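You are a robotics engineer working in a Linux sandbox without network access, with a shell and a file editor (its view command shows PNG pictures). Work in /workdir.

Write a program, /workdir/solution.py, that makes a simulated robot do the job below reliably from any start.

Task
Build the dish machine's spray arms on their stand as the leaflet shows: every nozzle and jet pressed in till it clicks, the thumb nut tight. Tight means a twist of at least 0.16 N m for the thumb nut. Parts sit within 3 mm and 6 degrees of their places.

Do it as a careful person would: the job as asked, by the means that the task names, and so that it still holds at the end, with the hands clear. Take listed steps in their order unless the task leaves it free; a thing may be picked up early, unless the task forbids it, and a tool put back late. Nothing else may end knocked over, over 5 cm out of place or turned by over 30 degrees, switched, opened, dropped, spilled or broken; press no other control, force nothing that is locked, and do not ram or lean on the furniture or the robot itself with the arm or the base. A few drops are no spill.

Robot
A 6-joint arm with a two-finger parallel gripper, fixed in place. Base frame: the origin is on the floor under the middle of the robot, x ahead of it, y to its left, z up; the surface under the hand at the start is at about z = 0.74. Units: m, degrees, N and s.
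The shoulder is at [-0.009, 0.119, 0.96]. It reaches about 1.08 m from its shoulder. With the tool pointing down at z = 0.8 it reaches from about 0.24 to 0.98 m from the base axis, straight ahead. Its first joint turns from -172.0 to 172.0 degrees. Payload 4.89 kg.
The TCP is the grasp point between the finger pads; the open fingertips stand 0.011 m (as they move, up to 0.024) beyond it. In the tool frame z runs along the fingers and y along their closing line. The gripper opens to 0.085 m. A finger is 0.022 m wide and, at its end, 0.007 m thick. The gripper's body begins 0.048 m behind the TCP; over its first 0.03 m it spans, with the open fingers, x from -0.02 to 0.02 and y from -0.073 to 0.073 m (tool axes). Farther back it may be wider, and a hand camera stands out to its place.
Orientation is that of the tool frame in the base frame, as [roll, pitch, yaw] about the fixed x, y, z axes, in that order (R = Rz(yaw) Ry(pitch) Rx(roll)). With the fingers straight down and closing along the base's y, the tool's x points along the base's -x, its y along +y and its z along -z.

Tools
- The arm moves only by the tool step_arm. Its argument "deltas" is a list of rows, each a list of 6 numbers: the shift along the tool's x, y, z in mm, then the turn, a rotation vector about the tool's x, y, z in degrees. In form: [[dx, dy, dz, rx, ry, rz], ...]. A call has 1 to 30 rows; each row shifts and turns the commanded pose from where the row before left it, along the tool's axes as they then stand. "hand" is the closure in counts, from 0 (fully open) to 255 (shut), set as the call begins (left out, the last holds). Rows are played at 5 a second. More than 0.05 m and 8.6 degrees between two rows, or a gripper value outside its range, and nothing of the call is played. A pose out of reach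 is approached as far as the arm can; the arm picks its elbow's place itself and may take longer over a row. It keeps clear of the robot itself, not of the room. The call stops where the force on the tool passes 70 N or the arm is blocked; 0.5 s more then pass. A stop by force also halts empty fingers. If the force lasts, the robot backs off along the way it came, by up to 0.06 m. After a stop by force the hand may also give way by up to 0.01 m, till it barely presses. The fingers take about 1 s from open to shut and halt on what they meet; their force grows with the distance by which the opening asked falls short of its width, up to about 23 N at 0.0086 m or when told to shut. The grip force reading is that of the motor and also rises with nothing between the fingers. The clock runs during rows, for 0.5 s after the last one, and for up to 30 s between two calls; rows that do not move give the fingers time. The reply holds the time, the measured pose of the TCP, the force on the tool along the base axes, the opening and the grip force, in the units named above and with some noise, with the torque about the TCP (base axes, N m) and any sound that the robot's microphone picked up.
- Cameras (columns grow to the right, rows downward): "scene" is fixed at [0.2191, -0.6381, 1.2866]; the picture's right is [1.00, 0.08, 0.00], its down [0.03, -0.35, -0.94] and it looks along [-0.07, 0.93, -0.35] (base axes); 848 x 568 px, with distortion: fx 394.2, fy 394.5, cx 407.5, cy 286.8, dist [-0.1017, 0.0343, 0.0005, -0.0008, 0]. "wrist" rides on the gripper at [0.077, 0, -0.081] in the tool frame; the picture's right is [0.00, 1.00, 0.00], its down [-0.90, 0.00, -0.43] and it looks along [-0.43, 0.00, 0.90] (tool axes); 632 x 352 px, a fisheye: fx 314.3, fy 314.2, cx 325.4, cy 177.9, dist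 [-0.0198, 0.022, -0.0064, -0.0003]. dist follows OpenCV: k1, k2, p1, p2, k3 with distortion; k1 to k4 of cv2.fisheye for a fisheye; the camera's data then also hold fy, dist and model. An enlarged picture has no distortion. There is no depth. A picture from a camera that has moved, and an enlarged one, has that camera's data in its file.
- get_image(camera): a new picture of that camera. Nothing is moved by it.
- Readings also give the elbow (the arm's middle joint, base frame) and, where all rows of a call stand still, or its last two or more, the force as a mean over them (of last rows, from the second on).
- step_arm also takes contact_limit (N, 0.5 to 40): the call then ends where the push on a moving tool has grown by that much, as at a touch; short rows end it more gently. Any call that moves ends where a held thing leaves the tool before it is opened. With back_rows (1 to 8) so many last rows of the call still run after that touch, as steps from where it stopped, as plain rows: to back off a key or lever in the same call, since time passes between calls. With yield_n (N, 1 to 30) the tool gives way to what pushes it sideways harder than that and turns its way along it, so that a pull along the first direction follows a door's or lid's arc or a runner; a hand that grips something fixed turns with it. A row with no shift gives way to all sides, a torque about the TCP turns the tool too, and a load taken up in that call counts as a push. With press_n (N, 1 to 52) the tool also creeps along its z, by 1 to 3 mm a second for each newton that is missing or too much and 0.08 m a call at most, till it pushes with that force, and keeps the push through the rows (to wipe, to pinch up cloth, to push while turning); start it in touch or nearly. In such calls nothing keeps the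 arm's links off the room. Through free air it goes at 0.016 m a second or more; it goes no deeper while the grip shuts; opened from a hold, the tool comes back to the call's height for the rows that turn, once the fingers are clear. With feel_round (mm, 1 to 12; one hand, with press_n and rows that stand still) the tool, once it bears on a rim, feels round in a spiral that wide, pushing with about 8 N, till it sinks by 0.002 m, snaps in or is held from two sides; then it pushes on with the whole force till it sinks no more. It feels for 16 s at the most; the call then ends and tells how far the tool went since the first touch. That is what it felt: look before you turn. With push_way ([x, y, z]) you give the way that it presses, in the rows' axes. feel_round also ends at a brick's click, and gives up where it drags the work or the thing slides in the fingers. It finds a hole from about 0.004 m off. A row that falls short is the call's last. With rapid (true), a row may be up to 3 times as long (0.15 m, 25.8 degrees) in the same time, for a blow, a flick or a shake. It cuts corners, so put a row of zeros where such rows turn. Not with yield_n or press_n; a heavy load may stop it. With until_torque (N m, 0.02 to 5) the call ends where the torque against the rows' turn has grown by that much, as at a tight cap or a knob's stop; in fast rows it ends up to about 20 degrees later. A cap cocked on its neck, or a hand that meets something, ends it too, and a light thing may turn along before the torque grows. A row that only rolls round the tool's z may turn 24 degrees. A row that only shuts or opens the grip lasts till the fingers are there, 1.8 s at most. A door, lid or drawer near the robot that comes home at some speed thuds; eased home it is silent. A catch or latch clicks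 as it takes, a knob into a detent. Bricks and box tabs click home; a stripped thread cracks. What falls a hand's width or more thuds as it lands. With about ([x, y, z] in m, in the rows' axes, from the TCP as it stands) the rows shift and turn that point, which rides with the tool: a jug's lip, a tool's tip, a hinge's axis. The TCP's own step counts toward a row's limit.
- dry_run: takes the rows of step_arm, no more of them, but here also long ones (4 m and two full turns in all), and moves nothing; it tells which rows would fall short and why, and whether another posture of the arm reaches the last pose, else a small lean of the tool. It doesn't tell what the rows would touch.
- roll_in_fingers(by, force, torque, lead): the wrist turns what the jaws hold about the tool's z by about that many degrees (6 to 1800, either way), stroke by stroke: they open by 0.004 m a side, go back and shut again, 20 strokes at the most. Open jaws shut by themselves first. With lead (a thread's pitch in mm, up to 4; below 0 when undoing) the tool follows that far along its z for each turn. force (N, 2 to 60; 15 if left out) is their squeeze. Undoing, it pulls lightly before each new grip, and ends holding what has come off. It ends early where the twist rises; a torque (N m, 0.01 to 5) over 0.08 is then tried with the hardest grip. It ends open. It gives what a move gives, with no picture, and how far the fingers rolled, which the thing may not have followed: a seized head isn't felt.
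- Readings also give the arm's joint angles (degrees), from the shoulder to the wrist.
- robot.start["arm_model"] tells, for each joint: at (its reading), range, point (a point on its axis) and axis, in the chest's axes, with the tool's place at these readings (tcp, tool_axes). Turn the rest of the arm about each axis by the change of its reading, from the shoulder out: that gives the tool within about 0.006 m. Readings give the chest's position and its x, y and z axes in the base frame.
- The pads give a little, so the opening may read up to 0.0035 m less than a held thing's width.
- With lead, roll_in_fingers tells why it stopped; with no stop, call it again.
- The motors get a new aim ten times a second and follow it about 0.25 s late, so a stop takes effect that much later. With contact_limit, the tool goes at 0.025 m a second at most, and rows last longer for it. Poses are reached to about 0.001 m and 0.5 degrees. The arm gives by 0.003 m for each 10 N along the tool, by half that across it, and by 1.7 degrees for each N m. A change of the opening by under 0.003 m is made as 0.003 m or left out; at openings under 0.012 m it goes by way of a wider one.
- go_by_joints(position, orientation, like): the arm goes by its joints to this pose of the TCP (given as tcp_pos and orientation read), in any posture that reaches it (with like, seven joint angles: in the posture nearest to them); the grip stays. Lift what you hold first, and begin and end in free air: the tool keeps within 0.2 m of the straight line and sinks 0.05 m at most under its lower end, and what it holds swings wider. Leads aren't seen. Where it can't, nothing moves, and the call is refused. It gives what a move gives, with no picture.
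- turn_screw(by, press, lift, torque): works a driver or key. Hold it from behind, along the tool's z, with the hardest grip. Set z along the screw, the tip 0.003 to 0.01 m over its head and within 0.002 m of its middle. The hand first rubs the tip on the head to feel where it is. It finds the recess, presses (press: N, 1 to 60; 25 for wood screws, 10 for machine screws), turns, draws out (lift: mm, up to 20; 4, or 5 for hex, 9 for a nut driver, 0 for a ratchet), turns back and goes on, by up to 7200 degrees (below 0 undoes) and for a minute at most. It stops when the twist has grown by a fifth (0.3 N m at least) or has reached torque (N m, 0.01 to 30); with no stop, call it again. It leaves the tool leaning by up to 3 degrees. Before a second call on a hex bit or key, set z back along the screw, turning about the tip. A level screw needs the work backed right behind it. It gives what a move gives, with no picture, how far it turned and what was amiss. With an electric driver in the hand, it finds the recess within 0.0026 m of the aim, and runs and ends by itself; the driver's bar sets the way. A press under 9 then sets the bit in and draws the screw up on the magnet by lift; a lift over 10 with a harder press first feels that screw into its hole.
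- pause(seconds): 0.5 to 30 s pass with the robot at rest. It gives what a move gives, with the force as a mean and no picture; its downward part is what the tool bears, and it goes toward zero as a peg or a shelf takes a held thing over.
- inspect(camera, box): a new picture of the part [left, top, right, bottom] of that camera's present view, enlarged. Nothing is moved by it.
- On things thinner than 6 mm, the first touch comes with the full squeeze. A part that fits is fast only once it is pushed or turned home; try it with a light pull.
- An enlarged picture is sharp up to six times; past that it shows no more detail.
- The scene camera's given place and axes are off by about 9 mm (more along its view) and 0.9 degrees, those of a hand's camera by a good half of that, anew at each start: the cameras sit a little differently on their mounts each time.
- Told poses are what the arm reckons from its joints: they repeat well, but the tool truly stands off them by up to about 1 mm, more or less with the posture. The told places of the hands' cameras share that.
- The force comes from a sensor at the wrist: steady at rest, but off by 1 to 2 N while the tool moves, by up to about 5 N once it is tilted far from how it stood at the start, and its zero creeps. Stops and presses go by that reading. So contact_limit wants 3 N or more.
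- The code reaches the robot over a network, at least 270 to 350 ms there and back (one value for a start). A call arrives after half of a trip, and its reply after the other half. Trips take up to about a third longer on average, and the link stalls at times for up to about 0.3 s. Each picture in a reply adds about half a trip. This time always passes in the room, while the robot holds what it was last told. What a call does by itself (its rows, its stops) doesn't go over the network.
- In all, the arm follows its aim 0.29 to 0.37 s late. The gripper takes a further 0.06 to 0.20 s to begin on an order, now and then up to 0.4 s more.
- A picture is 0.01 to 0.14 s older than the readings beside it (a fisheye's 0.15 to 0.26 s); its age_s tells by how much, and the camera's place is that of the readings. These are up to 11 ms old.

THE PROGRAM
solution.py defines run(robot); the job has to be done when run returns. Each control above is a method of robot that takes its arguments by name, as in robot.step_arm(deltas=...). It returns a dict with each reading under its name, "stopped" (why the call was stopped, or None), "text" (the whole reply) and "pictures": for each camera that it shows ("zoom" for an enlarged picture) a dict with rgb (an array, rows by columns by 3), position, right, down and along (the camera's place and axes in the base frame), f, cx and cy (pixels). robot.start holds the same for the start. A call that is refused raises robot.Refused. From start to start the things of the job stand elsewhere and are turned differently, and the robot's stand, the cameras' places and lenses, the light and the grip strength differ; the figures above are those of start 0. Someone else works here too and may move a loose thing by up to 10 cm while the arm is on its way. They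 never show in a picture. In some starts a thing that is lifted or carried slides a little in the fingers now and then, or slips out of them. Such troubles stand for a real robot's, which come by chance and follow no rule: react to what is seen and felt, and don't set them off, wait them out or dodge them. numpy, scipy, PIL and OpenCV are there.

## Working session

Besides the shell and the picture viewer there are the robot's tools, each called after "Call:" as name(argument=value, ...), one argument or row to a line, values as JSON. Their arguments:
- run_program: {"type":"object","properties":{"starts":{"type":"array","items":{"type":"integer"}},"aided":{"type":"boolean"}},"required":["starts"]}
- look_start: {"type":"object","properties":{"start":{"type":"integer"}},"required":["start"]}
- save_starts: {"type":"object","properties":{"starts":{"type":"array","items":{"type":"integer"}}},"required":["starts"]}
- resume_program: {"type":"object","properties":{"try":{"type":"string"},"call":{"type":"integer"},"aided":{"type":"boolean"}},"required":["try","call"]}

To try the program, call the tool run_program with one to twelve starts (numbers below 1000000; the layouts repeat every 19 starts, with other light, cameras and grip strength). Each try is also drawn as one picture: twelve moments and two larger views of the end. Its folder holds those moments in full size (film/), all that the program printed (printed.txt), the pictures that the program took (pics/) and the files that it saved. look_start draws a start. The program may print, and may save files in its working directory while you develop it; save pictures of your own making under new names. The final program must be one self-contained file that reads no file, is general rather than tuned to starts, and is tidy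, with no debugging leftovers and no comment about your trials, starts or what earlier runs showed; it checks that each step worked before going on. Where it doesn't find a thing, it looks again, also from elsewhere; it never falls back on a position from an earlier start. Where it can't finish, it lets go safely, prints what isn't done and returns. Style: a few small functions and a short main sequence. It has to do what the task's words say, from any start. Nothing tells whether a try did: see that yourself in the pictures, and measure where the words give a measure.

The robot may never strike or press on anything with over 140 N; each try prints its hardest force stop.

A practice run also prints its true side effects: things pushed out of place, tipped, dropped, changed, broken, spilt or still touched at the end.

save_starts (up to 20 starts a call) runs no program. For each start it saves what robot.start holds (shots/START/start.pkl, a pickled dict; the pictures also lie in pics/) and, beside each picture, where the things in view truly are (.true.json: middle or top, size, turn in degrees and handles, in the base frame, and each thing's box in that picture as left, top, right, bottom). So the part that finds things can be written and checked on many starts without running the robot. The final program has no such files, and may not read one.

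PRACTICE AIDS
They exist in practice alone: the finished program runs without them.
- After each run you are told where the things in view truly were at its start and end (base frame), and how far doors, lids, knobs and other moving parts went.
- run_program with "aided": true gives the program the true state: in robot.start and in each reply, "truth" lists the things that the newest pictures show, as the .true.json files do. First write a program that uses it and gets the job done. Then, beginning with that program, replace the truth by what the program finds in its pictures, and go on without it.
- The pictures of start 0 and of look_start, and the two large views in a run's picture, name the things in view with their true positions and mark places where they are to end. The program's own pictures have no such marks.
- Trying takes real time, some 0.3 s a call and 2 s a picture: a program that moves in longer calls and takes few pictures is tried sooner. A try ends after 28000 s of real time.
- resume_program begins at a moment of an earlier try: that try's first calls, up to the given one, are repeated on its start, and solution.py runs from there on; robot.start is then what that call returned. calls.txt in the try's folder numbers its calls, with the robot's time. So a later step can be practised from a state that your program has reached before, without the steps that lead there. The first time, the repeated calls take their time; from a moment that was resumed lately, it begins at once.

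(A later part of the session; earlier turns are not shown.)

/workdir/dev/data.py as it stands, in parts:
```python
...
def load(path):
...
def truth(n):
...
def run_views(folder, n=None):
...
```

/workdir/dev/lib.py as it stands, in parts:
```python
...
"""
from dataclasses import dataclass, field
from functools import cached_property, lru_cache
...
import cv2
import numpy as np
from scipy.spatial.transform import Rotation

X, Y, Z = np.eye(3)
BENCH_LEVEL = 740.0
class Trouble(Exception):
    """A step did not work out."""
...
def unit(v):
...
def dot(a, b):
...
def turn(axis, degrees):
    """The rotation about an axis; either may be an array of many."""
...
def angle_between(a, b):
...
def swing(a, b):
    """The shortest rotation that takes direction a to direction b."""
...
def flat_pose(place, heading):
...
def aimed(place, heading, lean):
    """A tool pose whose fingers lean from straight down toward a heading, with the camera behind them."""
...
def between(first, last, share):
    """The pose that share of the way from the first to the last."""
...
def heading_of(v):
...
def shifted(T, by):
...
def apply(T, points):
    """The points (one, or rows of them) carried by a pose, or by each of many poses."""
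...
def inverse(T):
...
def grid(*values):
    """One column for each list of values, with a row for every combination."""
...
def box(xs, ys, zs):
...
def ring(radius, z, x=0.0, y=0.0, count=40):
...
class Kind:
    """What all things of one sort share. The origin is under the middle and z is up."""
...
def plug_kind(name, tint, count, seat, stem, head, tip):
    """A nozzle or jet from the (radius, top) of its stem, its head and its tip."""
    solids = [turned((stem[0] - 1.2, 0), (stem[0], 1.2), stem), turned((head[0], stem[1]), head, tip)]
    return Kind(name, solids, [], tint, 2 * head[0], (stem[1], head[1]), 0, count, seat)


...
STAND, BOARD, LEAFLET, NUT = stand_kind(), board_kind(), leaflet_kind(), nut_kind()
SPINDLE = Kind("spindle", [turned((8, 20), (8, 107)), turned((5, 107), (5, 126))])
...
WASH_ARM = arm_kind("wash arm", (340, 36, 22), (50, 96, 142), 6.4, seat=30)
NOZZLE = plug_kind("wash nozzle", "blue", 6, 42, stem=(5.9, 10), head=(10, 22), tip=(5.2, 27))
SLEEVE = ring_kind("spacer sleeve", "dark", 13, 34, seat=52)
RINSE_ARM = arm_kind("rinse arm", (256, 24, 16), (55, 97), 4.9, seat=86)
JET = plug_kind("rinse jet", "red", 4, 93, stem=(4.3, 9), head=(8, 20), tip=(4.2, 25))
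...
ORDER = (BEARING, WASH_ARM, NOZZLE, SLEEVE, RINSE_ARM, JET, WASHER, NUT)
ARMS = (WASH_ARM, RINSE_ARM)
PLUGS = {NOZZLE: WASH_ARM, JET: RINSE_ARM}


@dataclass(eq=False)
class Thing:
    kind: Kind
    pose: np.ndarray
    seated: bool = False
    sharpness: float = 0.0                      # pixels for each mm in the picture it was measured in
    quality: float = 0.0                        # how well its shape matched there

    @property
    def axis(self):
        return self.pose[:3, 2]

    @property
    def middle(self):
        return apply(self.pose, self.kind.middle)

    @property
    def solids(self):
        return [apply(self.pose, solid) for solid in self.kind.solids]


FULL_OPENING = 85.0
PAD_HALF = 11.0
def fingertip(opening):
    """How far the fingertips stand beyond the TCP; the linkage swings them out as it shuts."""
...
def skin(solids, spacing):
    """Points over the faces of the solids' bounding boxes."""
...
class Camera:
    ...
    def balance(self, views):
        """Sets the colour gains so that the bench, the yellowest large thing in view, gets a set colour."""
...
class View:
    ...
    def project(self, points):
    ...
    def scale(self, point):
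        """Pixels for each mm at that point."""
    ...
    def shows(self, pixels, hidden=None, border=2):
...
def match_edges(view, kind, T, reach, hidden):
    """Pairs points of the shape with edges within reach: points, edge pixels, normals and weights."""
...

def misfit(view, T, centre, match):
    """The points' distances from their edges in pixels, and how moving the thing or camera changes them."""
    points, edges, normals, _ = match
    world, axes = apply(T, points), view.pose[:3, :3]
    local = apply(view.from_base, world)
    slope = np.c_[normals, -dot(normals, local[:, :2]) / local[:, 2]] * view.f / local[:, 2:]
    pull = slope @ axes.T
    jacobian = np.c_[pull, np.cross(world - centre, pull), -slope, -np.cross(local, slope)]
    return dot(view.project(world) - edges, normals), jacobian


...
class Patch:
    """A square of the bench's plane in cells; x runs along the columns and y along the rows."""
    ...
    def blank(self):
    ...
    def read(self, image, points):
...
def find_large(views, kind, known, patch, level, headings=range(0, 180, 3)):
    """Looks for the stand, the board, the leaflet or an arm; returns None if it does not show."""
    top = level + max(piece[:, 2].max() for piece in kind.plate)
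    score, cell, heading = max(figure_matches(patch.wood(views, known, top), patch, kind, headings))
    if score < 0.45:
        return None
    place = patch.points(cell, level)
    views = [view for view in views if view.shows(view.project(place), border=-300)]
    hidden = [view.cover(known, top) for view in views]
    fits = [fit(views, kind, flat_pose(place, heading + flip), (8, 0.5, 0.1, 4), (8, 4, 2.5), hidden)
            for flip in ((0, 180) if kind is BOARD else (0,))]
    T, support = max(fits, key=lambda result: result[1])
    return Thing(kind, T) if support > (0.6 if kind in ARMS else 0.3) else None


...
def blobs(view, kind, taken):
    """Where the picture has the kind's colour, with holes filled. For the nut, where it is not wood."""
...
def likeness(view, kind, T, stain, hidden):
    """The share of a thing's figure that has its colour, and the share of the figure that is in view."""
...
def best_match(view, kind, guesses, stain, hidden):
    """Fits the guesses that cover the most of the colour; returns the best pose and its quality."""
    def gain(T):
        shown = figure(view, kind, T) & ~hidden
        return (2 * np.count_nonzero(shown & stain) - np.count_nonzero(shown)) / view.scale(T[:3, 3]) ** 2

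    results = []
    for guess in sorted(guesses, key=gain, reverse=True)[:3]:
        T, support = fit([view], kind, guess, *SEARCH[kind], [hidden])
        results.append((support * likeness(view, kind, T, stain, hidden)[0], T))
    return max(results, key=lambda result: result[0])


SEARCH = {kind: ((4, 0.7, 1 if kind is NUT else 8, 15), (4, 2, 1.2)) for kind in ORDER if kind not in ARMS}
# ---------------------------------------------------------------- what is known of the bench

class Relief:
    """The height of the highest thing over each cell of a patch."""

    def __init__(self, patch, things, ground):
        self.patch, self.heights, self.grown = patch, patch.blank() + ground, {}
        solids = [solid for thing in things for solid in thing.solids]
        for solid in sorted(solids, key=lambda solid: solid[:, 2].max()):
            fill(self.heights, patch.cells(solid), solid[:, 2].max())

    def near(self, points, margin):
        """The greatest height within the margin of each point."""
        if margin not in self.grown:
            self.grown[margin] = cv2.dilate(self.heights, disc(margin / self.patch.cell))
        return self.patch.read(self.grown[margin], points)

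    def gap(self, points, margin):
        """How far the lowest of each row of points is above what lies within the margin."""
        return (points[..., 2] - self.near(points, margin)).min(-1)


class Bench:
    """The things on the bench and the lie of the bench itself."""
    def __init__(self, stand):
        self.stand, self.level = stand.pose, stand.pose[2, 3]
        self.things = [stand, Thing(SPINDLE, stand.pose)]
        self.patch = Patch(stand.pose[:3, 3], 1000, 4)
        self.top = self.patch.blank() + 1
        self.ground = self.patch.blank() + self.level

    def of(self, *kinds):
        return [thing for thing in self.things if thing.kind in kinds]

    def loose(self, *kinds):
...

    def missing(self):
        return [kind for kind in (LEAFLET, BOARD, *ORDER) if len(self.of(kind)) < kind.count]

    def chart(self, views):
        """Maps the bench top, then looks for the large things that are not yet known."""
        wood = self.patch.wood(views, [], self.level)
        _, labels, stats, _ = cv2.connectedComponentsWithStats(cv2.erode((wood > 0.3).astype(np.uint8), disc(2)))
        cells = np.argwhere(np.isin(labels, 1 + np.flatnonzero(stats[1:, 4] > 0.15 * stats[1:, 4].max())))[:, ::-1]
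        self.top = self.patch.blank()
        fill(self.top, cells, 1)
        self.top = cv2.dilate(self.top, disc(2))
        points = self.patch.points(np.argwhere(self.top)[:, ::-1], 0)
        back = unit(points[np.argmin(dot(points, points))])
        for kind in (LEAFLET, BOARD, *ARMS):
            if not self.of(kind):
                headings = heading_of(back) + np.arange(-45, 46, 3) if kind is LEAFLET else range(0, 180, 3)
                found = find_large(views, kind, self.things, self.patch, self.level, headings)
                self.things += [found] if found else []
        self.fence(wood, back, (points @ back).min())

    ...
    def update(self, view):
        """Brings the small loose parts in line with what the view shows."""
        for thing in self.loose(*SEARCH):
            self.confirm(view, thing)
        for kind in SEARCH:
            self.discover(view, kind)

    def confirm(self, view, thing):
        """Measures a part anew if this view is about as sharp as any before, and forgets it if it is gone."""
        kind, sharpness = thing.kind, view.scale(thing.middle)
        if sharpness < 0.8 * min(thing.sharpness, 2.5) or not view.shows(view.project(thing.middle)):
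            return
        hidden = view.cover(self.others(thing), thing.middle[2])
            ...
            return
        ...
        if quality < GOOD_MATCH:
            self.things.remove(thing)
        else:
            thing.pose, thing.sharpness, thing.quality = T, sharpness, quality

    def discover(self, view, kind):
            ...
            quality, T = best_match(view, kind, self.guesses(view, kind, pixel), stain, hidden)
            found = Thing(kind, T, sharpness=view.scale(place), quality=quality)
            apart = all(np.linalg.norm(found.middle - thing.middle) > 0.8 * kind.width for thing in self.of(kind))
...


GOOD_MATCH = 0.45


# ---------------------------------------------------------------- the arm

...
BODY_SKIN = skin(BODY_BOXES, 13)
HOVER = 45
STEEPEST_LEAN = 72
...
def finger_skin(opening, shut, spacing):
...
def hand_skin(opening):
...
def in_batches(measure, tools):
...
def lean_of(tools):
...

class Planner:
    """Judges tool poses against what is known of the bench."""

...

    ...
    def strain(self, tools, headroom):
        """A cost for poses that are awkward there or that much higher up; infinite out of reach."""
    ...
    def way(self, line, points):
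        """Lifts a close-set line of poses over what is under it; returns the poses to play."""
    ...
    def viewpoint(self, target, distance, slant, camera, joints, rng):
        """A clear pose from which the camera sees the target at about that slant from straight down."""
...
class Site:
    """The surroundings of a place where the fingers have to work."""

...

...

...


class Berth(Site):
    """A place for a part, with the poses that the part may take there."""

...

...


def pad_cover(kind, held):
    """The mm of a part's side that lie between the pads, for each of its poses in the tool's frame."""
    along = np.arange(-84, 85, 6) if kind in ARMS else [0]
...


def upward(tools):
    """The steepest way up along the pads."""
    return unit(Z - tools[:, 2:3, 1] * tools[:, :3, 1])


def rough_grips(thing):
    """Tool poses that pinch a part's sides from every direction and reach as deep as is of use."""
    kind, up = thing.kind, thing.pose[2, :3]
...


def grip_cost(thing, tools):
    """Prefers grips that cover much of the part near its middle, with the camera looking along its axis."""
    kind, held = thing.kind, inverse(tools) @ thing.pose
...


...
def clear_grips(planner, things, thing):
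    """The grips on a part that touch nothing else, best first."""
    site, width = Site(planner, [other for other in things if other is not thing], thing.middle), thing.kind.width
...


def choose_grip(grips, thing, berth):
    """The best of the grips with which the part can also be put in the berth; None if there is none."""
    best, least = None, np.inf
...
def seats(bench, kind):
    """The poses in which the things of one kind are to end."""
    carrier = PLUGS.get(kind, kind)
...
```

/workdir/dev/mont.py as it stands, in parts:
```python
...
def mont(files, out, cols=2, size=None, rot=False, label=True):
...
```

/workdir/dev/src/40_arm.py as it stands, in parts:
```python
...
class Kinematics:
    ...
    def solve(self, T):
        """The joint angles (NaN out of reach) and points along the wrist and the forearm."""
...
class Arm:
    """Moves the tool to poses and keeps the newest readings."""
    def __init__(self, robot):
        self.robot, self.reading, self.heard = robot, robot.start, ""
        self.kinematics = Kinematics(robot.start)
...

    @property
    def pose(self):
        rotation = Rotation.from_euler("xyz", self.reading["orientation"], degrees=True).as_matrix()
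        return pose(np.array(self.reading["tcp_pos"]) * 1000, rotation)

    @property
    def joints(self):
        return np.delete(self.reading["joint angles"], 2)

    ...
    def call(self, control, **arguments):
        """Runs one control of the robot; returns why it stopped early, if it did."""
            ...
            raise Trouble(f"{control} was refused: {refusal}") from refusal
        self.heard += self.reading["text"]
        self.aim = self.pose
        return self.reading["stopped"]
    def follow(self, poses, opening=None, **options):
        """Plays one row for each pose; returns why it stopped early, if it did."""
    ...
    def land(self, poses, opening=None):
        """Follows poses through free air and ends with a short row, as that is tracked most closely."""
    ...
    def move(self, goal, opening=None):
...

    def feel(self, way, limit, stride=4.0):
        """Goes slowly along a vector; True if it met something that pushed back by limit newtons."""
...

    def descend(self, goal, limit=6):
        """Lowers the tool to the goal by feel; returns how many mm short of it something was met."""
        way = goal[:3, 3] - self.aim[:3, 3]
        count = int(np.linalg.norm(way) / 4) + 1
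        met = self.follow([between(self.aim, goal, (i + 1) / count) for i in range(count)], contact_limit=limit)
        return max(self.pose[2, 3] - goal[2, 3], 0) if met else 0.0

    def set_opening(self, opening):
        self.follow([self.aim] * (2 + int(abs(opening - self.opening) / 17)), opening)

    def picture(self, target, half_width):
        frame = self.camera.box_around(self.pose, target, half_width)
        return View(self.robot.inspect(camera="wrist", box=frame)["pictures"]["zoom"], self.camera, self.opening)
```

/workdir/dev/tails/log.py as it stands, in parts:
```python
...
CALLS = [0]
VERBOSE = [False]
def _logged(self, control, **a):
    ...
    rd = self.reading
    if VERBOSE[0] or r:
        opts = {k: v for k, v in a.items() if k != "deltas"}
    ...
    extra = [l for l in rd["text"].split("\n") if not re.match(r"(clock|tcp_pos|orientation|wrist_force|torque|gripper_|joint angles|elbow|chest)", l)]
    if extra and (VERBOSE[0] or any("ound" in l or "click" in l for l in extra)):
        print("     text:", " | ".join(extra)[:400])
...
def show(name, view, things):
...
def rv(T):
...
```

```bash
cd /workdir && grep -v "text: joints allow" runs/015_start0/printed.txt | sed 's/joints allow.*\]//' | cut -c1-190 | head -70; ls runs/015_start0/*.png; python3 dev/mont.py v/e1.png 4 420 runs/015_start0/o_*.png
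```

```text
thrust bearing [547.7 292.8 746.7] [ 8.4 -9.1 99.2] grip 4.117623597396532 44.407254581293195
  [31] step_arm n12 {'hand': 0} pos [557.8 285.1 872.4] F [ 1.5 -1.8  0.3] T [0.09, 0.09, 0.07] w 85.0 stop None
  [33] step_arm n9 {'hand': 123} pos [554.8 289.1 872.8] F [ 1.7 -0.4  0. ] T [-0.03, 0.13, 0.15] w 44.6 stop None
  [34] step_arm n26 {'contact_limit': 6} pos [554.1 288.8 770.7] F [ 1.3 -1.4  0.4] T [0.05, 0.06, 0.05] w 43.9 stop None
  [35] step_arm n4 {'hand': 255} pos [554.1 288.7 770.8] F [ 1.6 -1.1  0.6] T [0.01, 0.08, 0.08] w 33.3 stop None
     text: mean force: [1.58, -1.24, 0.62] | 
  [36] step_arm n3 {} pos [553.3 287.3 801.6] F [ 1.8 -0.6  0.2] T [0.0, 0.14, 0.14] w 33.3 stop None
held [-9.4 -0.2 19.6] [ 54.4  -0.5 -83.9] 0.9115188073113558 planned [-5.4 -0.  23.2] [ 60.9  -0.  -79.3]
  [38] step_arm n30 {} pos [577.1 369.1 907.1] F [-1.3  1.3  0.4] T [-0.07, -0.1, -0.08] w 33.3 stop None
held [-9.7 -0.1 19.8] [ 58.8   0.3 -80.9] 0.8529457358792587
  [40] step_arm n3 {} pos [576.8 370.2 897.7] F [-1.2  2.1  1.1] T [-0.12, -0.05, -0.13] w 33.3 stop None
aim [577.  370.7 787.6] rot err [ 0.5 -1.   1.6]
  [41] step_arm n28 {'contact_limit': 6} pos [577.3 370.  790.1] F [-1.8  1.3  5.9] T [-0.19, -0.17, -0.12] w 32.7 stop None
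left 0.0 short 0.10659965676472893
held [-11.2  -0.3  20.7] [ 59.    0.4 -80.8] 0.22961703321345192
  [43] step_arm n2 {'hand': 129} pos [577.3 370.1 790.1] F [-1.2  2.1  0.4] T [-0.17, -0.1, -0.11] w 41.9 stop None
     text: mean force: [-1.2, 1.99, 0.58] | 
  [44] step_arm n3 {} pos [577.5 370.  815.8] F [-0.9  1.6  0.3] T [-0.11, -0.07, -0.11] w 41.9 stop None
wash arm [582.4 525.8 752.9] [ -0.4  -0.5 100. ] grip 1.3948572522955804 30.119228445314224
  [48] step_arm n12 {'hand': 0} pos [562.1 531.4 812.7] F [-1.2  0.7  0.4] T [-0.03, -0.09, -0.06] w 85.0 stop None
  [50] step_arm n7 {'hand': 117} pos [560.7 531.6 810.1] F [-0.8  0.6  0.3] T [-0.03, -0.06, -0.07] w 45.9 stop None
  [51] step_arm n11 {'contact_limit': 6} pos [561.  531.4 768.8] F [-0.4  0.7 -0.2] T [-0.03, -0.03, -0.08] w 45.9 stop None
  [52] step_arm n4 {'hand': 255} pos [561.  531.4 768.9] F [-0.4  0.3  0.4] T [-0.09, 0.02, -0.05] w 36.0 stop None
     text: mean force: [-0.39, 0.43, 0.24] | 
  [53] step_arm n3 {} pos [560.7 530.9 799.1] F [-0.6 -0.7 -2.4] T [0.16, 0.03, -0.01] w 36.0 stop None
held [10.8 -0.5 24.4] [ 49.4  -0.3 -86.9] 0.6172250774052737 planned [11.2  0.  23.8] [ 50.    0.  -86.6]
  [55] step_arm n12 {} pos [564.3 382.5 907.7] F [-0.5  1.9 -3. ] T [-0.15, 0.0, -0.11] w 36.0 stop None
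held [10.5 -0.5 25. ] [ 50.9  -0.3 -86.1] 0.622912781924964
  [57] step_arm n3 {} pos [564.5 383.6 897.9] F [ 0.1  2.8 -2.7] T [-0.21, 0.07, -0.19] w 36.0 stop None
aim [564.2 383.3 798. ] rot err [-0.9  1.2 -2.7]
  [58] step_arm n26 {'contact_limit': 6} pos [564.4 384.3 798.7] F [-0.1  1.5  1.4] T [-0.12, 0.01, -0.16] w 36.0 stop None
left 0.0 short 0.0
held [10.4 -0.5 23.9] [ 50.6  -0.5 -86.2] 0.5984819298809516
  [60] step_arm n2 {'hand': 123} pos [564.2 384.3 798.7] F [-0.8  2.2  0.3] T [-0.2, -0.05, -0.11] w 43.6 stop None
     text: mean force: [-0.83, 2.26, -0.2] | 
  [61] step_arm n3 {} pos [564.  385.4 823.6] F [-0.1  2.   0.7] T [-0.16, 0.04, -0.16] w 43.6 stop None
wash nozzle [637.6 153.5 750. ] [-92.3  38.4  -2.1] grip 5.063703532325592 23.70091280463308
  [65] step_arm n26 {'hand': 0} pos [624.4 159.6 813.8] F [-0.4  1.2 -0.5] T [-0.13, -0.06, -0.08] w 85.0 stop None
  [67] step_arm n7 {'hand': 165} pos [622.8 159.4 809.2] F [0.1 0.9 0.7] T [-0.04, 0.08, -0.07] w 30.4 stop None
  [68] step_arm n11 {'contact_limit': 6} pos [623.  159.5 768.2] F [-0.2  0.8  0.8] T [-0.04, 0.06, -0.07] w 30.4 stop None
  [69] step_arm n3 {'hand': 255} pos [622.9 159.5 768.3] F [-0.4  0.4  0.9] T [0.01, 0.0, -0.04] w 20.1 stop None
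     text: mean force: [-0.2, 0.76, 0.79] | 
  [70] step_arm n3 {} pos [622.9 159.5 798.9] F [-0.3  1.4 -1. ] T [-0.2, -0.08, -0.11] w 20.1 stop None
held [-7.4 -0.4 22.2] [ 91.6   0.6 -40.1] 0.6319541383009022 planned [-5.6  0.  22.7] [ 92.4   0.  -38.3]
  [72] step_arm n18 {} pos [693.4 256.8 838.8] F [ 2.  -3.5  0.7] T [0.05, -0.03, 0.0] w 20.1 stop None
held [-7.2 -0.4 21.9] [ 92.2   0.5 -38.8] 0.6601734697017501
  [74] step_arm n3 {} pos [694.6 256.8 828.6] F [ 2.4 -3.2  1.2] T [-0.03, -0.06, 0.09] w 20.1 stop None
aim [693.8 256.8 813.9] rot err [-0.8  1.4  0.7]
  [75] step_arm n4 {'contact_limit': 6} pos [693.5 256.7 819.9] F [ 1.8 -2.7 -0.9] T [-0.02, -0.03, 0.07] w 20.1 stop stopped in row 4: the force on the tool changed by as much as was asked;
left 6.463394993489601 short 0.0
held [-7.3 -0.4 22.2] [ 91.4   0.2 -40.6] 0.3873005228151051
  [77] step_arm n2 {'hand': 171} pos [693.6 256.8 820.3] F [ 1.9 -2.7  1. ] T [-0.03, -0.03, 0.09] w 28.7 stop None
     text: mean force: [1.86, -2.77, 0.34] | 
  [78] step_arm n3 {} pos [693.6 256.8 846.5] F [ 2.2 -3.5  0.5] T [0.04, 0.02, 0.02] w 28.7 stop None
top [680.4 267.9 834. ]
  [82] step_arm n5 {'contact_limit': 4} pos [681.1 268.1 837.9] F [0.6 0.  0.3] T [0.03, 0.04, 0.04] w 0.0 stop stopped in row 5: the force on the tool changed by as much as was asked; the c
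  [83] step_arm n5 {'press_n': 5} pos [681.2 268.1 837.8] F [-0.5 -0.2  4.3] T [0.02, 0.1, 0.04] w 0.0 stop None
     text: mean force: [-0.64, -0.23, 4.37] | 
  [84] step_arm n5 {'press_n': 8} pos [681.5 268.1 837.7] F [-1.  -0.5  8.2] T [0.03, 0.11, 0.03] w 0.0 stop None
     text: mean force: [-0.99, -0.41, 7.6] | 
  [85] step_arm n5 {'press_n': 12} pos [681.  268.  837.1] F [-0.6 -0.5 10.8] T [0.04, 0.03, 0.02] w 0.0 stop None
     text: mean force: [-0.68, -0.59, 10.49] | 
  [86] step_arm n5 {'press_n': 16} pos [680.6 268.4 832.9] F [-2.6  0.4 13.3] T [-0.12, 0.19, 0.01] w 0.0 stop None
     text: mean force: [-1.73, -0.03, 12.03] |  | heard: snap
  [87] step_arm n5 {'press_n': 20} pos [680.8 268.5 832.8] F [-5.   0.  21.8] T [-0.16, 0.22, 0.0] w 0.0 stop None
     text: mean force: [-4.1, 0.9, 19.32] | 
  [88] step_arm n5 {'press_n': 25} pos [680.8 268.4 832.7] F [-5.4  1.5 24. ] T [-0.1, 0.3, 0.03] w 0.0 stop None
     text: mean force: [-5.47, 0.7, 24.05] | 
  [89] step_arm n5 {'press_n': 30} pos [680.9 268.4 832.6] F [-6.9  0.8 30.1] T [-0.06, 0.33, 0.02] w 0.0 stop None
     text: mean force: [-6.8, 1.05, 29.31] | 
runs/015_start0/film.png
runs/015_start0/o_039_thrust bearing.png
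runs/015_start0/o_042_thrust bearing.png
runs/015_start0/o_045_thrust bearing.png
runs/015_start0/o_056_wash arm.png
runs/015_start0/o_059_wash arm.png
runs/015_start0/o_062_wash arm.png
runs/015_start0/o_073_wash nozzle.png
runs/015_start0/o_076_wash nozzle.png
runs/015_start0/o_079_wash nozzle.png
runs/015_start0/o_081_over.png
```

View /workdir/v/e1.png

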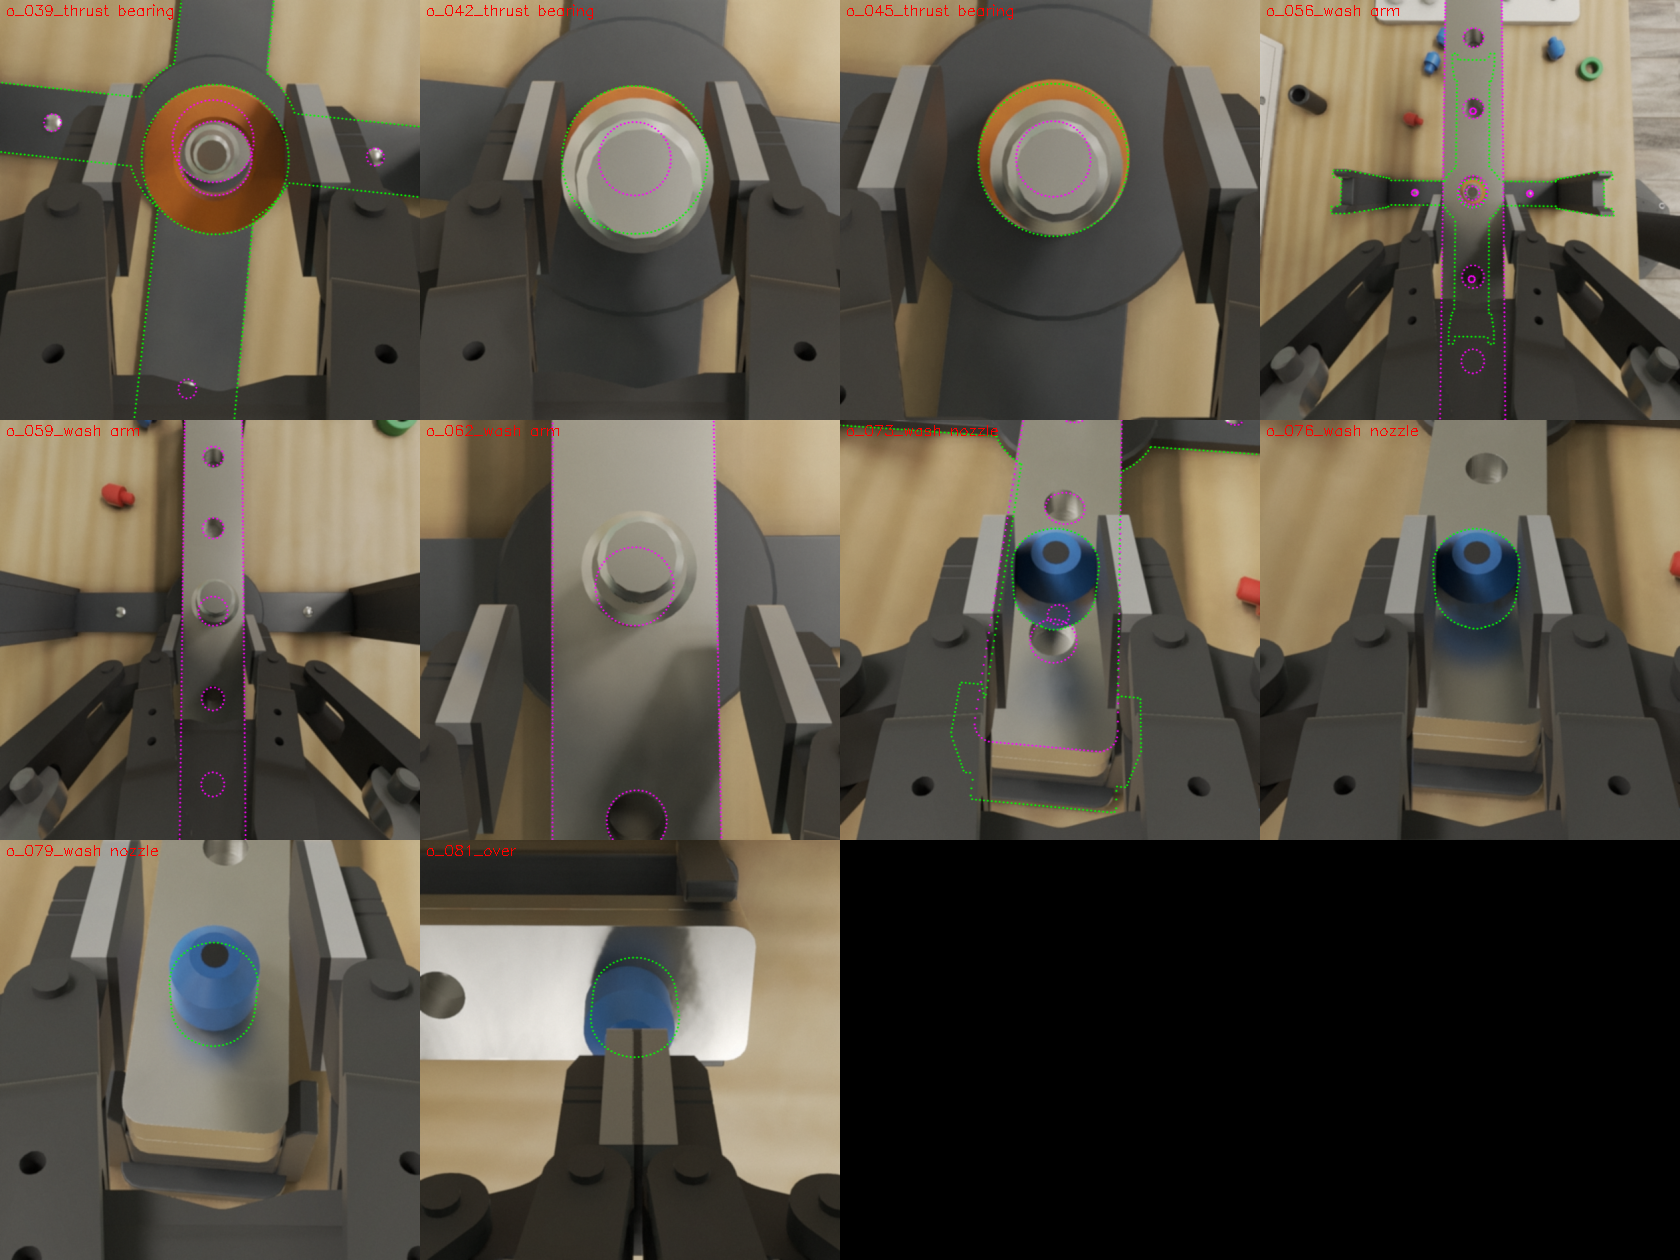

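```bash
cd /workdir
python3 - <<'EOF'
import sys; sys.path.insert(0,'/workdir/dev')
from data import *
ims=[]
for n in (0,13,15,7):
    vs=run_views(f'runs/014_start{n}')
    e,g,top,ground,th=pickle.load(open(f'runs/014_start{n}/bench2.pkl','rb'))
    vs[0].camera.error=e
    c=[np.array(t['centre'])*1000 for t in truth(n) if t['name']=='thumb nut'][0]
    best=max((v for v in vs if v.shows(v.project(c),v.hand,40)),key=lambda v:v.scale(c))
    u,v=best.project(c); r=int(30*best.scale(c))
    im=cv2.getRectSubPix(best.rgb[...,::-1].copy(),(2*r,2*r),(float(u),float(v)))
    ims.append(cv2.resize(im,(300,300),interpolation=cv2.INTER_CUBIC))
for k in ('073','079'):
    f=sorted(glob.glob(f'runs/015_start0/pics/{k}_zoom.png'))[0]
    ims.append(cv2.resize(cv2.imread(f)[90:350,190:450],(300,300),interpolation=cv2.INTER_CUBIC))
mont(ims,'v/e2.png',6)
EOF
```

```text
Traceback (most recent call last):
  File "<stdin>", line 14, in <module>
IndexError: list index out of range
```

View /workdir/v/e2.png

```text
The path /workdir/v/e2.png does not exist. Please provide a valid path.
```

```bash
cd /workdir && ls runs/015_start0/pics | grep png | tr '\n' ' '; sed -n '1,3p;70,76p' runs/015_start0/calls.txt | cut -c1-150
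python3 - <<'EOF'
import sys; sys.path.insert(0,'/workdir/dev')
from data import *
ims=[]
for n in (0,13,15,7):
    vs=run_views(f'runs/014_start{n}')
    e,g,top,ground,th=pickle.load(open(f'runs/014_start{n}/bench2.pkl','rb'))
    vs[0].camera.error=e
    c=[np.array(t['centre'])*1000 for t in truth(n) if t['name']=='thumb nut'][0]
    best=max((v for v in vs if v.shows(v.project(c),v.hand,40)),key=lambda v:v.scale(c))
    u,v=best.project(c); r=int(30*best.scale(c))
    im=cv2.getRectSubPix(best.rgb[...,::-1].copy(),(2*r,2*r),(float(u),float(v)))
    ims.append(cv2.resize(im,(300,300),interpolation=cv2.INTER_CUBIC))
fs=sorted(glob.glob(f'runs/015_start0/pics/*_zoom.png'))
for f in (fs[-4],fs[-2]):
    ims.append(cv2.resize(cv2.imread(f)[90:350,190:450],(300,300),interpolation=cv2.INTER_CUBIC))
mont(ims,'v/e2.png',6)
EOF
```

```text
000_scene.png 000_wrist.png 001_zoom.png 004_zoom.png 006_zoom.png 009_zoom.png 011_zoom.png 014_zoom.png 016_zoom.png 019_zoom.png 020_zoom.png 022_zoom.png 023_zoom.png 026_zoom.png 027_zoom.png 029_zoom.png 030_zoom.png 033_zoom.png 034_zoom.png 037_zoom.png 039_zoom.png 046_zoom.png 049_zoom.png 053_zoom.png 056_zoom.png 059_zoom.png 061_zoom.png 068_zoom.png 070_zoom.png 074_zoom.png 077_zoom.png 080_zoom.png 082_zoom.png 088_zoom.png 091_zoom.png 094_zoom.png 097_zoom.png 100_zoom.png 1 0.2 s inspect
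2 7.3 s step_arm
3 7.6 s inspect
70 171.6 s step_arm
71 171.8 s inspect
72 176.7 s step_arm
73 176.9 s inspect
74 178.7 s step_arm
75 180.4 s step_arm
76 180.7 s inspect
```

View /workdir/v/e2.png

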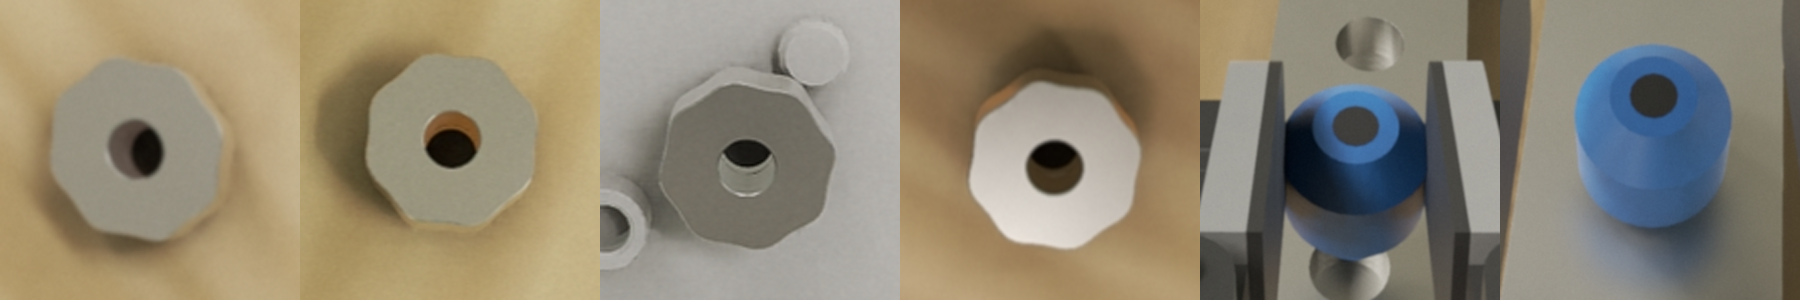

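```bash
cd /workdir && python3 - <<'EOF'
p='dev/src/10_shapes.py'; s=open(p).read()
s=s.replace("    return Kind(name, solids, [], tint, 2 * head[0], (stem[1], head[1]), 0, count, seat)",
"    return Kind(name, solids, [ring(0.55 * tip[0], tip[1])], tint, 2 * head[0], (stem[1], head[1]), 0, count, seat)")
s=s.replace("PLUGS = {NOZZLE: WASH_ARM, JET: RINSE_ARM}\n","PLUGS = {NOZZLE: WASH_ARM, JET: RINSE_ARM}\nSMALL = tuple(kind for kind in ORDER if kind not in ARMS)\n")
s=s.replace('''    @property
    def solids(self):
        return [apply(self.pose, solid) for solid in self.kind.solids]
''','''    @property
    def solids(self):
        return [apply(self.pose, solid) for solid in self.kind.solids]

    @property
    def top(self):
        return max(solid[:, 2].max() for solid in self.solids)
''')
open(p,'w').write(s)

p='dev/src/20_vision.py'; s=open(p).read()
old=s[s.index('def misfit'):]
new='''def misfit(view, T, centre, swell, match):
    """The points' distances from their edges in pixels, and how these change with the thing, camera and swell."""
    points, edges, normals, _ = match
    world, axes = apply(T, points), view.pose[:3, :3]
    local = apply(view.from_base, world)
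    scale = view.f / local[:, 2]
    slope = np.c_[normals, -dot(normals, local[:, :2]) / local[:, 2]] * scale[:, None]
    pull = slope @ axes.T
    jacobian = np.c_[pull, np.cross(world - centre, pull), -slope, -np.cross(local, slope), scale]
    return dot(view.project(world) - edges, normals) + swell * scale, jacobian


def fit(views, kind, T, doubt, reaches, hidden=None, up=Z, calibrate=False):
    """Fits a shape to pictures, from the pose T on. Returns the pose and the share of its edges found.

    doubt is how far T may be off: across and along the direction up, in tilt from it and in heading about it.
    The last unknown is the swell, by which blur and reflections move all edges outward.
    """
    hidden = hidden or [None] * len(views)
    side, height, tilt, heading = doubt
    mount = [12, 12, 12, 0.02, 0.02, 0.02] if calibrate else [1e-6] * 6
    axes = block_diag(swing(Z, up), swing(Z, up), np.eye(7))
    prior = axes * np.r_[side, side, height, np.radians([tilt, tilt, heading]), mount, 0.2] ** -2.0 @ axes.T
    moved, camera = np.zeros(13), views[0].camera
    for reach in reaches:
        matches = [match_edges(view, kind, T, reach, mask) for view, mask in zip(views, hidden)]
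        for narrowing in (0.5, 0.25, 0.15):
            centre, normal, gradient = apply(T, kind.middle), prior.copy(), prior @ moved
            for view, match in zip(views, matches):
                error, jacobian = misfit(view, T, centre, moved[12], match)
                width = max(reach * view.scale(centre) * narrowing, 0.6)
                weight = match[3] / (width ** 2 + error ** 2) * min(1.0, 60 / max(len(error), 1))
                normal += jacobian.T * weight @ jacobian
                gradient += jacobian.T @ (weight * error)
            step = -np.linalg.solve(normal, gradient)
            moved += step
            T = pose(centre + step[:3], Rotation.from_rotvec(step[3:6]).as_matrix()) @ shifted(T, -centre)
            if calibrate:
                camera.error = camera.error @ pose(step[6:9], Rotation.from_rotvec(step[9:12]).as_matrix())
    errors = [np.abs(misfit(view, T, centre, moved[12], match)[0]) / max(0.4 * view.scale(centre), 1.2)
              for view, match in zip(views, matches)]
    hits = np.concatenate([match[3] * (error < 1) for match, error in zip(matches, errors)])
    return T, (hits.mean() if len(hits) > 15 else 0.0)


'''
s=s.replace(old,new); open(p,'w').write(s)

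p='dev/src/00_head.py'; s=open(p).read()
s=s.replace("import numpy as np\n","import numpy as np\nfrom scipy.linalg import block_diag\n"); open(p,'w').write(s)

p='dev/src/30_detect.py'; s=open(p).read()
s=s.replace("fit([view], kind, guess, *SEARCH[kind], [hidden])","fit([view], kind, guess, (4, 0.5, 1 if kind is NUT else 8, 15), (4, 2, 1.2), [hidden])")
s=s[:s.index("SEARCH = {")]
s=s.replace("(8, 0.5, 0.1, 4), (8, 4, 2.5), hidden)","(8, 0.05, 0.02, 4), (8, 6, 4, 2.5), hidden)")
open(p,'w').write(s)

p='dev/src/35_bench.py'; s=open(p).read()
s=s.replace("*SEARCH","*SMALL").replace("in SEARCH","in SMALL")
s=s.replace('''        self.ground = self.patch.blank() + self.level

''','''        self.ground = self.patch.blank() + self.level
        self.last_seen = {}

''')
s=s.replace('''    def missing(self):
        return [kind for kind in (LEAFLET, BOARD, *ORDER) if len(self.of(kind)) < kind.count]
''','''    def forget(self, thing):
        self.things.remove(thing)
        self.last_seen[thing.kind] = thing.middle
''')
s=s.replace('''            self.things.remove(thing)
        else:''','''            self.forget(thing)
        else:''')
s=s.replace('''GOOD_MATCH = 0.45


''','')
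s=s.replace('''class Relief:''','''GOOD_MATCH = 0.45


class Relief:''')
s=s.replace('''        """Maps the bench top, then looks for the large things that are not yet known."""
        wood''','''        """Maps the bench top and the large loose things on it."""
        self.things = [thing for thing in self.things if thing not in self.loose(BOARD, *ARMS)]
        wood''')
open(p,'w').write(s)

p='dev/src/40_arm.py'; s=open(p).read()
old=s[s.index('    def feel(self'):s.index('    def set_opening')]
new='''    def descend(self, goal, limit=6):
        """Lowers the tool to the goal by feel; returns by how many mm it ends above it."""
        count = int(np.linalg.norm(goal[:3, 3] - self.aim[:3, 3]) / 4) + 1
        self.follow([between(self.aim, goal, (i + 1) / count) for i in range(count)], contact_limit=limit)
        return self.pose[2, 3] - goal[2, 3]

    def push(self, force, poses=None, **options):
        """Pushes straight down, standing still or through the poses."""
        down = self.aim[:3, :3].T @ -Z
        self.follow(poses or [self.aim] * 6, press_n=force, push_way=down.tolist(), **options)

    def lift(self, height, opening=None):
        """Goes straight up from wherever the arm was last sent, which after a push is below where it is."""
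        count = int(height / 20) + 1
        self.follow([shifted(self.aim, height * min((i + 1) / count, 1) * Z) for i in range(count + 1)], opening)
        self.aim = self.pose

'''
s=s.replace(old,new)
s=s.replace('''        self.heard += self.reading["text"]
''','''        self.heard += re.findall(r"heard: (.*)", self.reading["text"])
''').replace('robot, robot.start, ""','robot, robot.start, []')
open(p,'w').write(s)
p='dev/src/00_head.py'; s=open(p).read()
s=s.replace("from dataclasses","import re\nfrom dataclasses"); open(p,'w').write(s)
EOF
cat > dev/src/55_grip.py <<'EOF'
class Site:
    """The surroundings of a place where the fingers have to work."""

    def __init__(self, planner, things, around):
        self.planner, self.coarse = planner, planner.bench.relief(things)
        self.fine = planner.bench.relief(things, around)

    def finger_rise(self, tools, opening, shut, margin):
        points = finger_skin(opening, shut, 4)
        return 1.0 - in_batches(lambda batch: self.fine.gap(apply(batch, points), margin), tools)

    def body_rise(self, tools):
        return self.planner.rise(tools, BODY_SKIN, self.coarse, 7)


class Berth(Site):
    """A place for a part, with the poses that the part may take there."""

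    def __init__(self, planner, things, kind, poses, headroom=HOVER, short=0.5, steepest=STEEPEST_LEAN):
        super().__init__(planner, things, apply(poses[0], kind.middle))
        self.kind, self.poses, self.headroom, self.short, self.steepest = kind, poses, headroom, short, steepest

    def tools(self, held):
        """The tool poses that put a part so held in the berth. A round part may be taken to face any way."""
        if self.kind.faces != 2:
            held = held @ flat_pose((0, 0, 0), heading_of(held[1, :3]) - 90)
        tools = self.poses @ inverse(held)
        return tools[lean_of(tools) < self.steepest]

    def best(self, held, near=None):
        """The cost of the best of those tool poses, that pose, and how far above it the hand has to stop."""
        tools = self.tools(held)
        cost = self.planner.strain(tools, self.headroom) + 3 * (tools[:, 2, 0] < -0.2)
        tools, cost = tools[np.isfinite(cost)], cost[np.isfinite(cost)]
        if not len(tools):
            return np.inf, None, 0
        width = self.kind.width
        short, roomy = (np.maximum(self.finger_rise(tools, width + 8, width, margin), 0) for margin in (1.5, 4))
        cost += short / 2 + 3 * (roomy > short) + (0 if near is None else turn_between(tools, near) / 60)
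        cost[(short > self.short) | (self.body_rise(tools) > short)] = np.inf
        return cost.min(), tools[cost.argmin()], short[cost.argmin()]


def pad_cover(kind, held):
    """The mm of a part's side that lie between the pads, for each of its poses in the tool's frame."""
    along = np.arange(-84, 85, 6) if kind in ARMS else [0]
    x, z = grid(along, np.arange(kind.band[0] + 0.25, kind.band[1], 0.5))
    points = apply(held, np.c_[x, 0 * x, z]).reshape(len(held), len(along), len(z) // len(along), 3)
    inside = (np.abs(points[..., 0]) < PAD_HALF - 1) & (points[..., 2] < fingertip(kind.width) - 0.5)
    return inside.sum(-1).max(-1) / 2


def upward(tools):
    """The steepest way up along the pads."""
    return unit(Z - tools[:, 2:3, 1] * tools[:, :3, 1])


def rough_grips(thing):
    """Tool poses that pinch a part's sides from every direction and reach as deep as is of use."""
    kind, up = thing.kind, thing.pose[2, :3]
    length = kind.band[1] - kind.band[0]
    if abs(up[2]) < 0.7:
        spins, shifts, depth = heading_of(up) + np.array([0, 180]), np.arange(-24, 25, 1.5), kind.width / 2
    else:
        spins = np.arange(0, 360, 360 / kind.faces) if kind.faces else heading_of(up) + np.arange(0, 360, 15)
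        shifts, depth = np.arange(-2, 3) * 4, min(length, 16) - length / 2
    spin, slant, shift = grid(spins, np.arange(-180, 180, 7.5), np.arange(-60, 61, 10) if kind in ARMS else shifts)
    tools = thing.pose @ aimed(kind.middle, spin, slant)
    tools = shifted(tools, shift[:, None] * np.cross(tools[:, :3, 1], upward(tools)) - depth * upward(tools))
    return tools[lean_of(tools) < 55] @ pose(-fingertip(kind.width) * Z)


def grip_cost(thing, tools):
    """Prefers grips that cover much of the part near its middle, with the camera looking along its axis."""
    kind, held = thing.kind, inverse(tools) @ thing.pose
    cover, middle = pad_cover(kind, held), apply(held, kind.middle)
    cost = np.maximum(min(kind.band[1] - kind.band[0] - 3, 12) - cover, 0) + np.abs(middle[:, 0]) / 8
    if kind in PLUGS:
        corners = apply(inverse(held), box((-PAD_HALF, PAD_HALF), (0,), (fingertip(kind.width),)))
        cost += np.maximum(kind.band[0] - corners[..., 2].min(1) - 2, 0) / 2
    elif kind in ORDER:
        slant = np.degrees(np.arctan2(held[:, 0, 2], np.abs(held[:, 2, 2])))
        cost += np.abs(slant - (0 if kind is NUT else 30)) / 8
    return np.where(cover >= 3.5, cost, np.inf)


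@dataclass
class Grip:
    tool: np.ndarray
    opening: float
    cost: float


def clear_grips(planner, things, thing, near=None):
    """The grips on a part that touch nothing else, best first."""
    site, width = Site(planner, [other for other in things if other is not thing], thing.middle), thing.kind.width
    site.coarse, grips = planner.bench.relief(things), []
    rough = rough_grips(thing)
    rough = rough[np.isfinite(planner.strain(rough, HOVER))]
    for room, margin, penalty in ((5, 3, 0), (3, 1.5, 3)):
        rise = site.finger_rise(rough, width + 2 * room, width, margin)
        tools = shifted(rough, upward(rough) * (np.maximum(rise, 0) / upward(rough)[:, 2])[:, None])[rise < 25]
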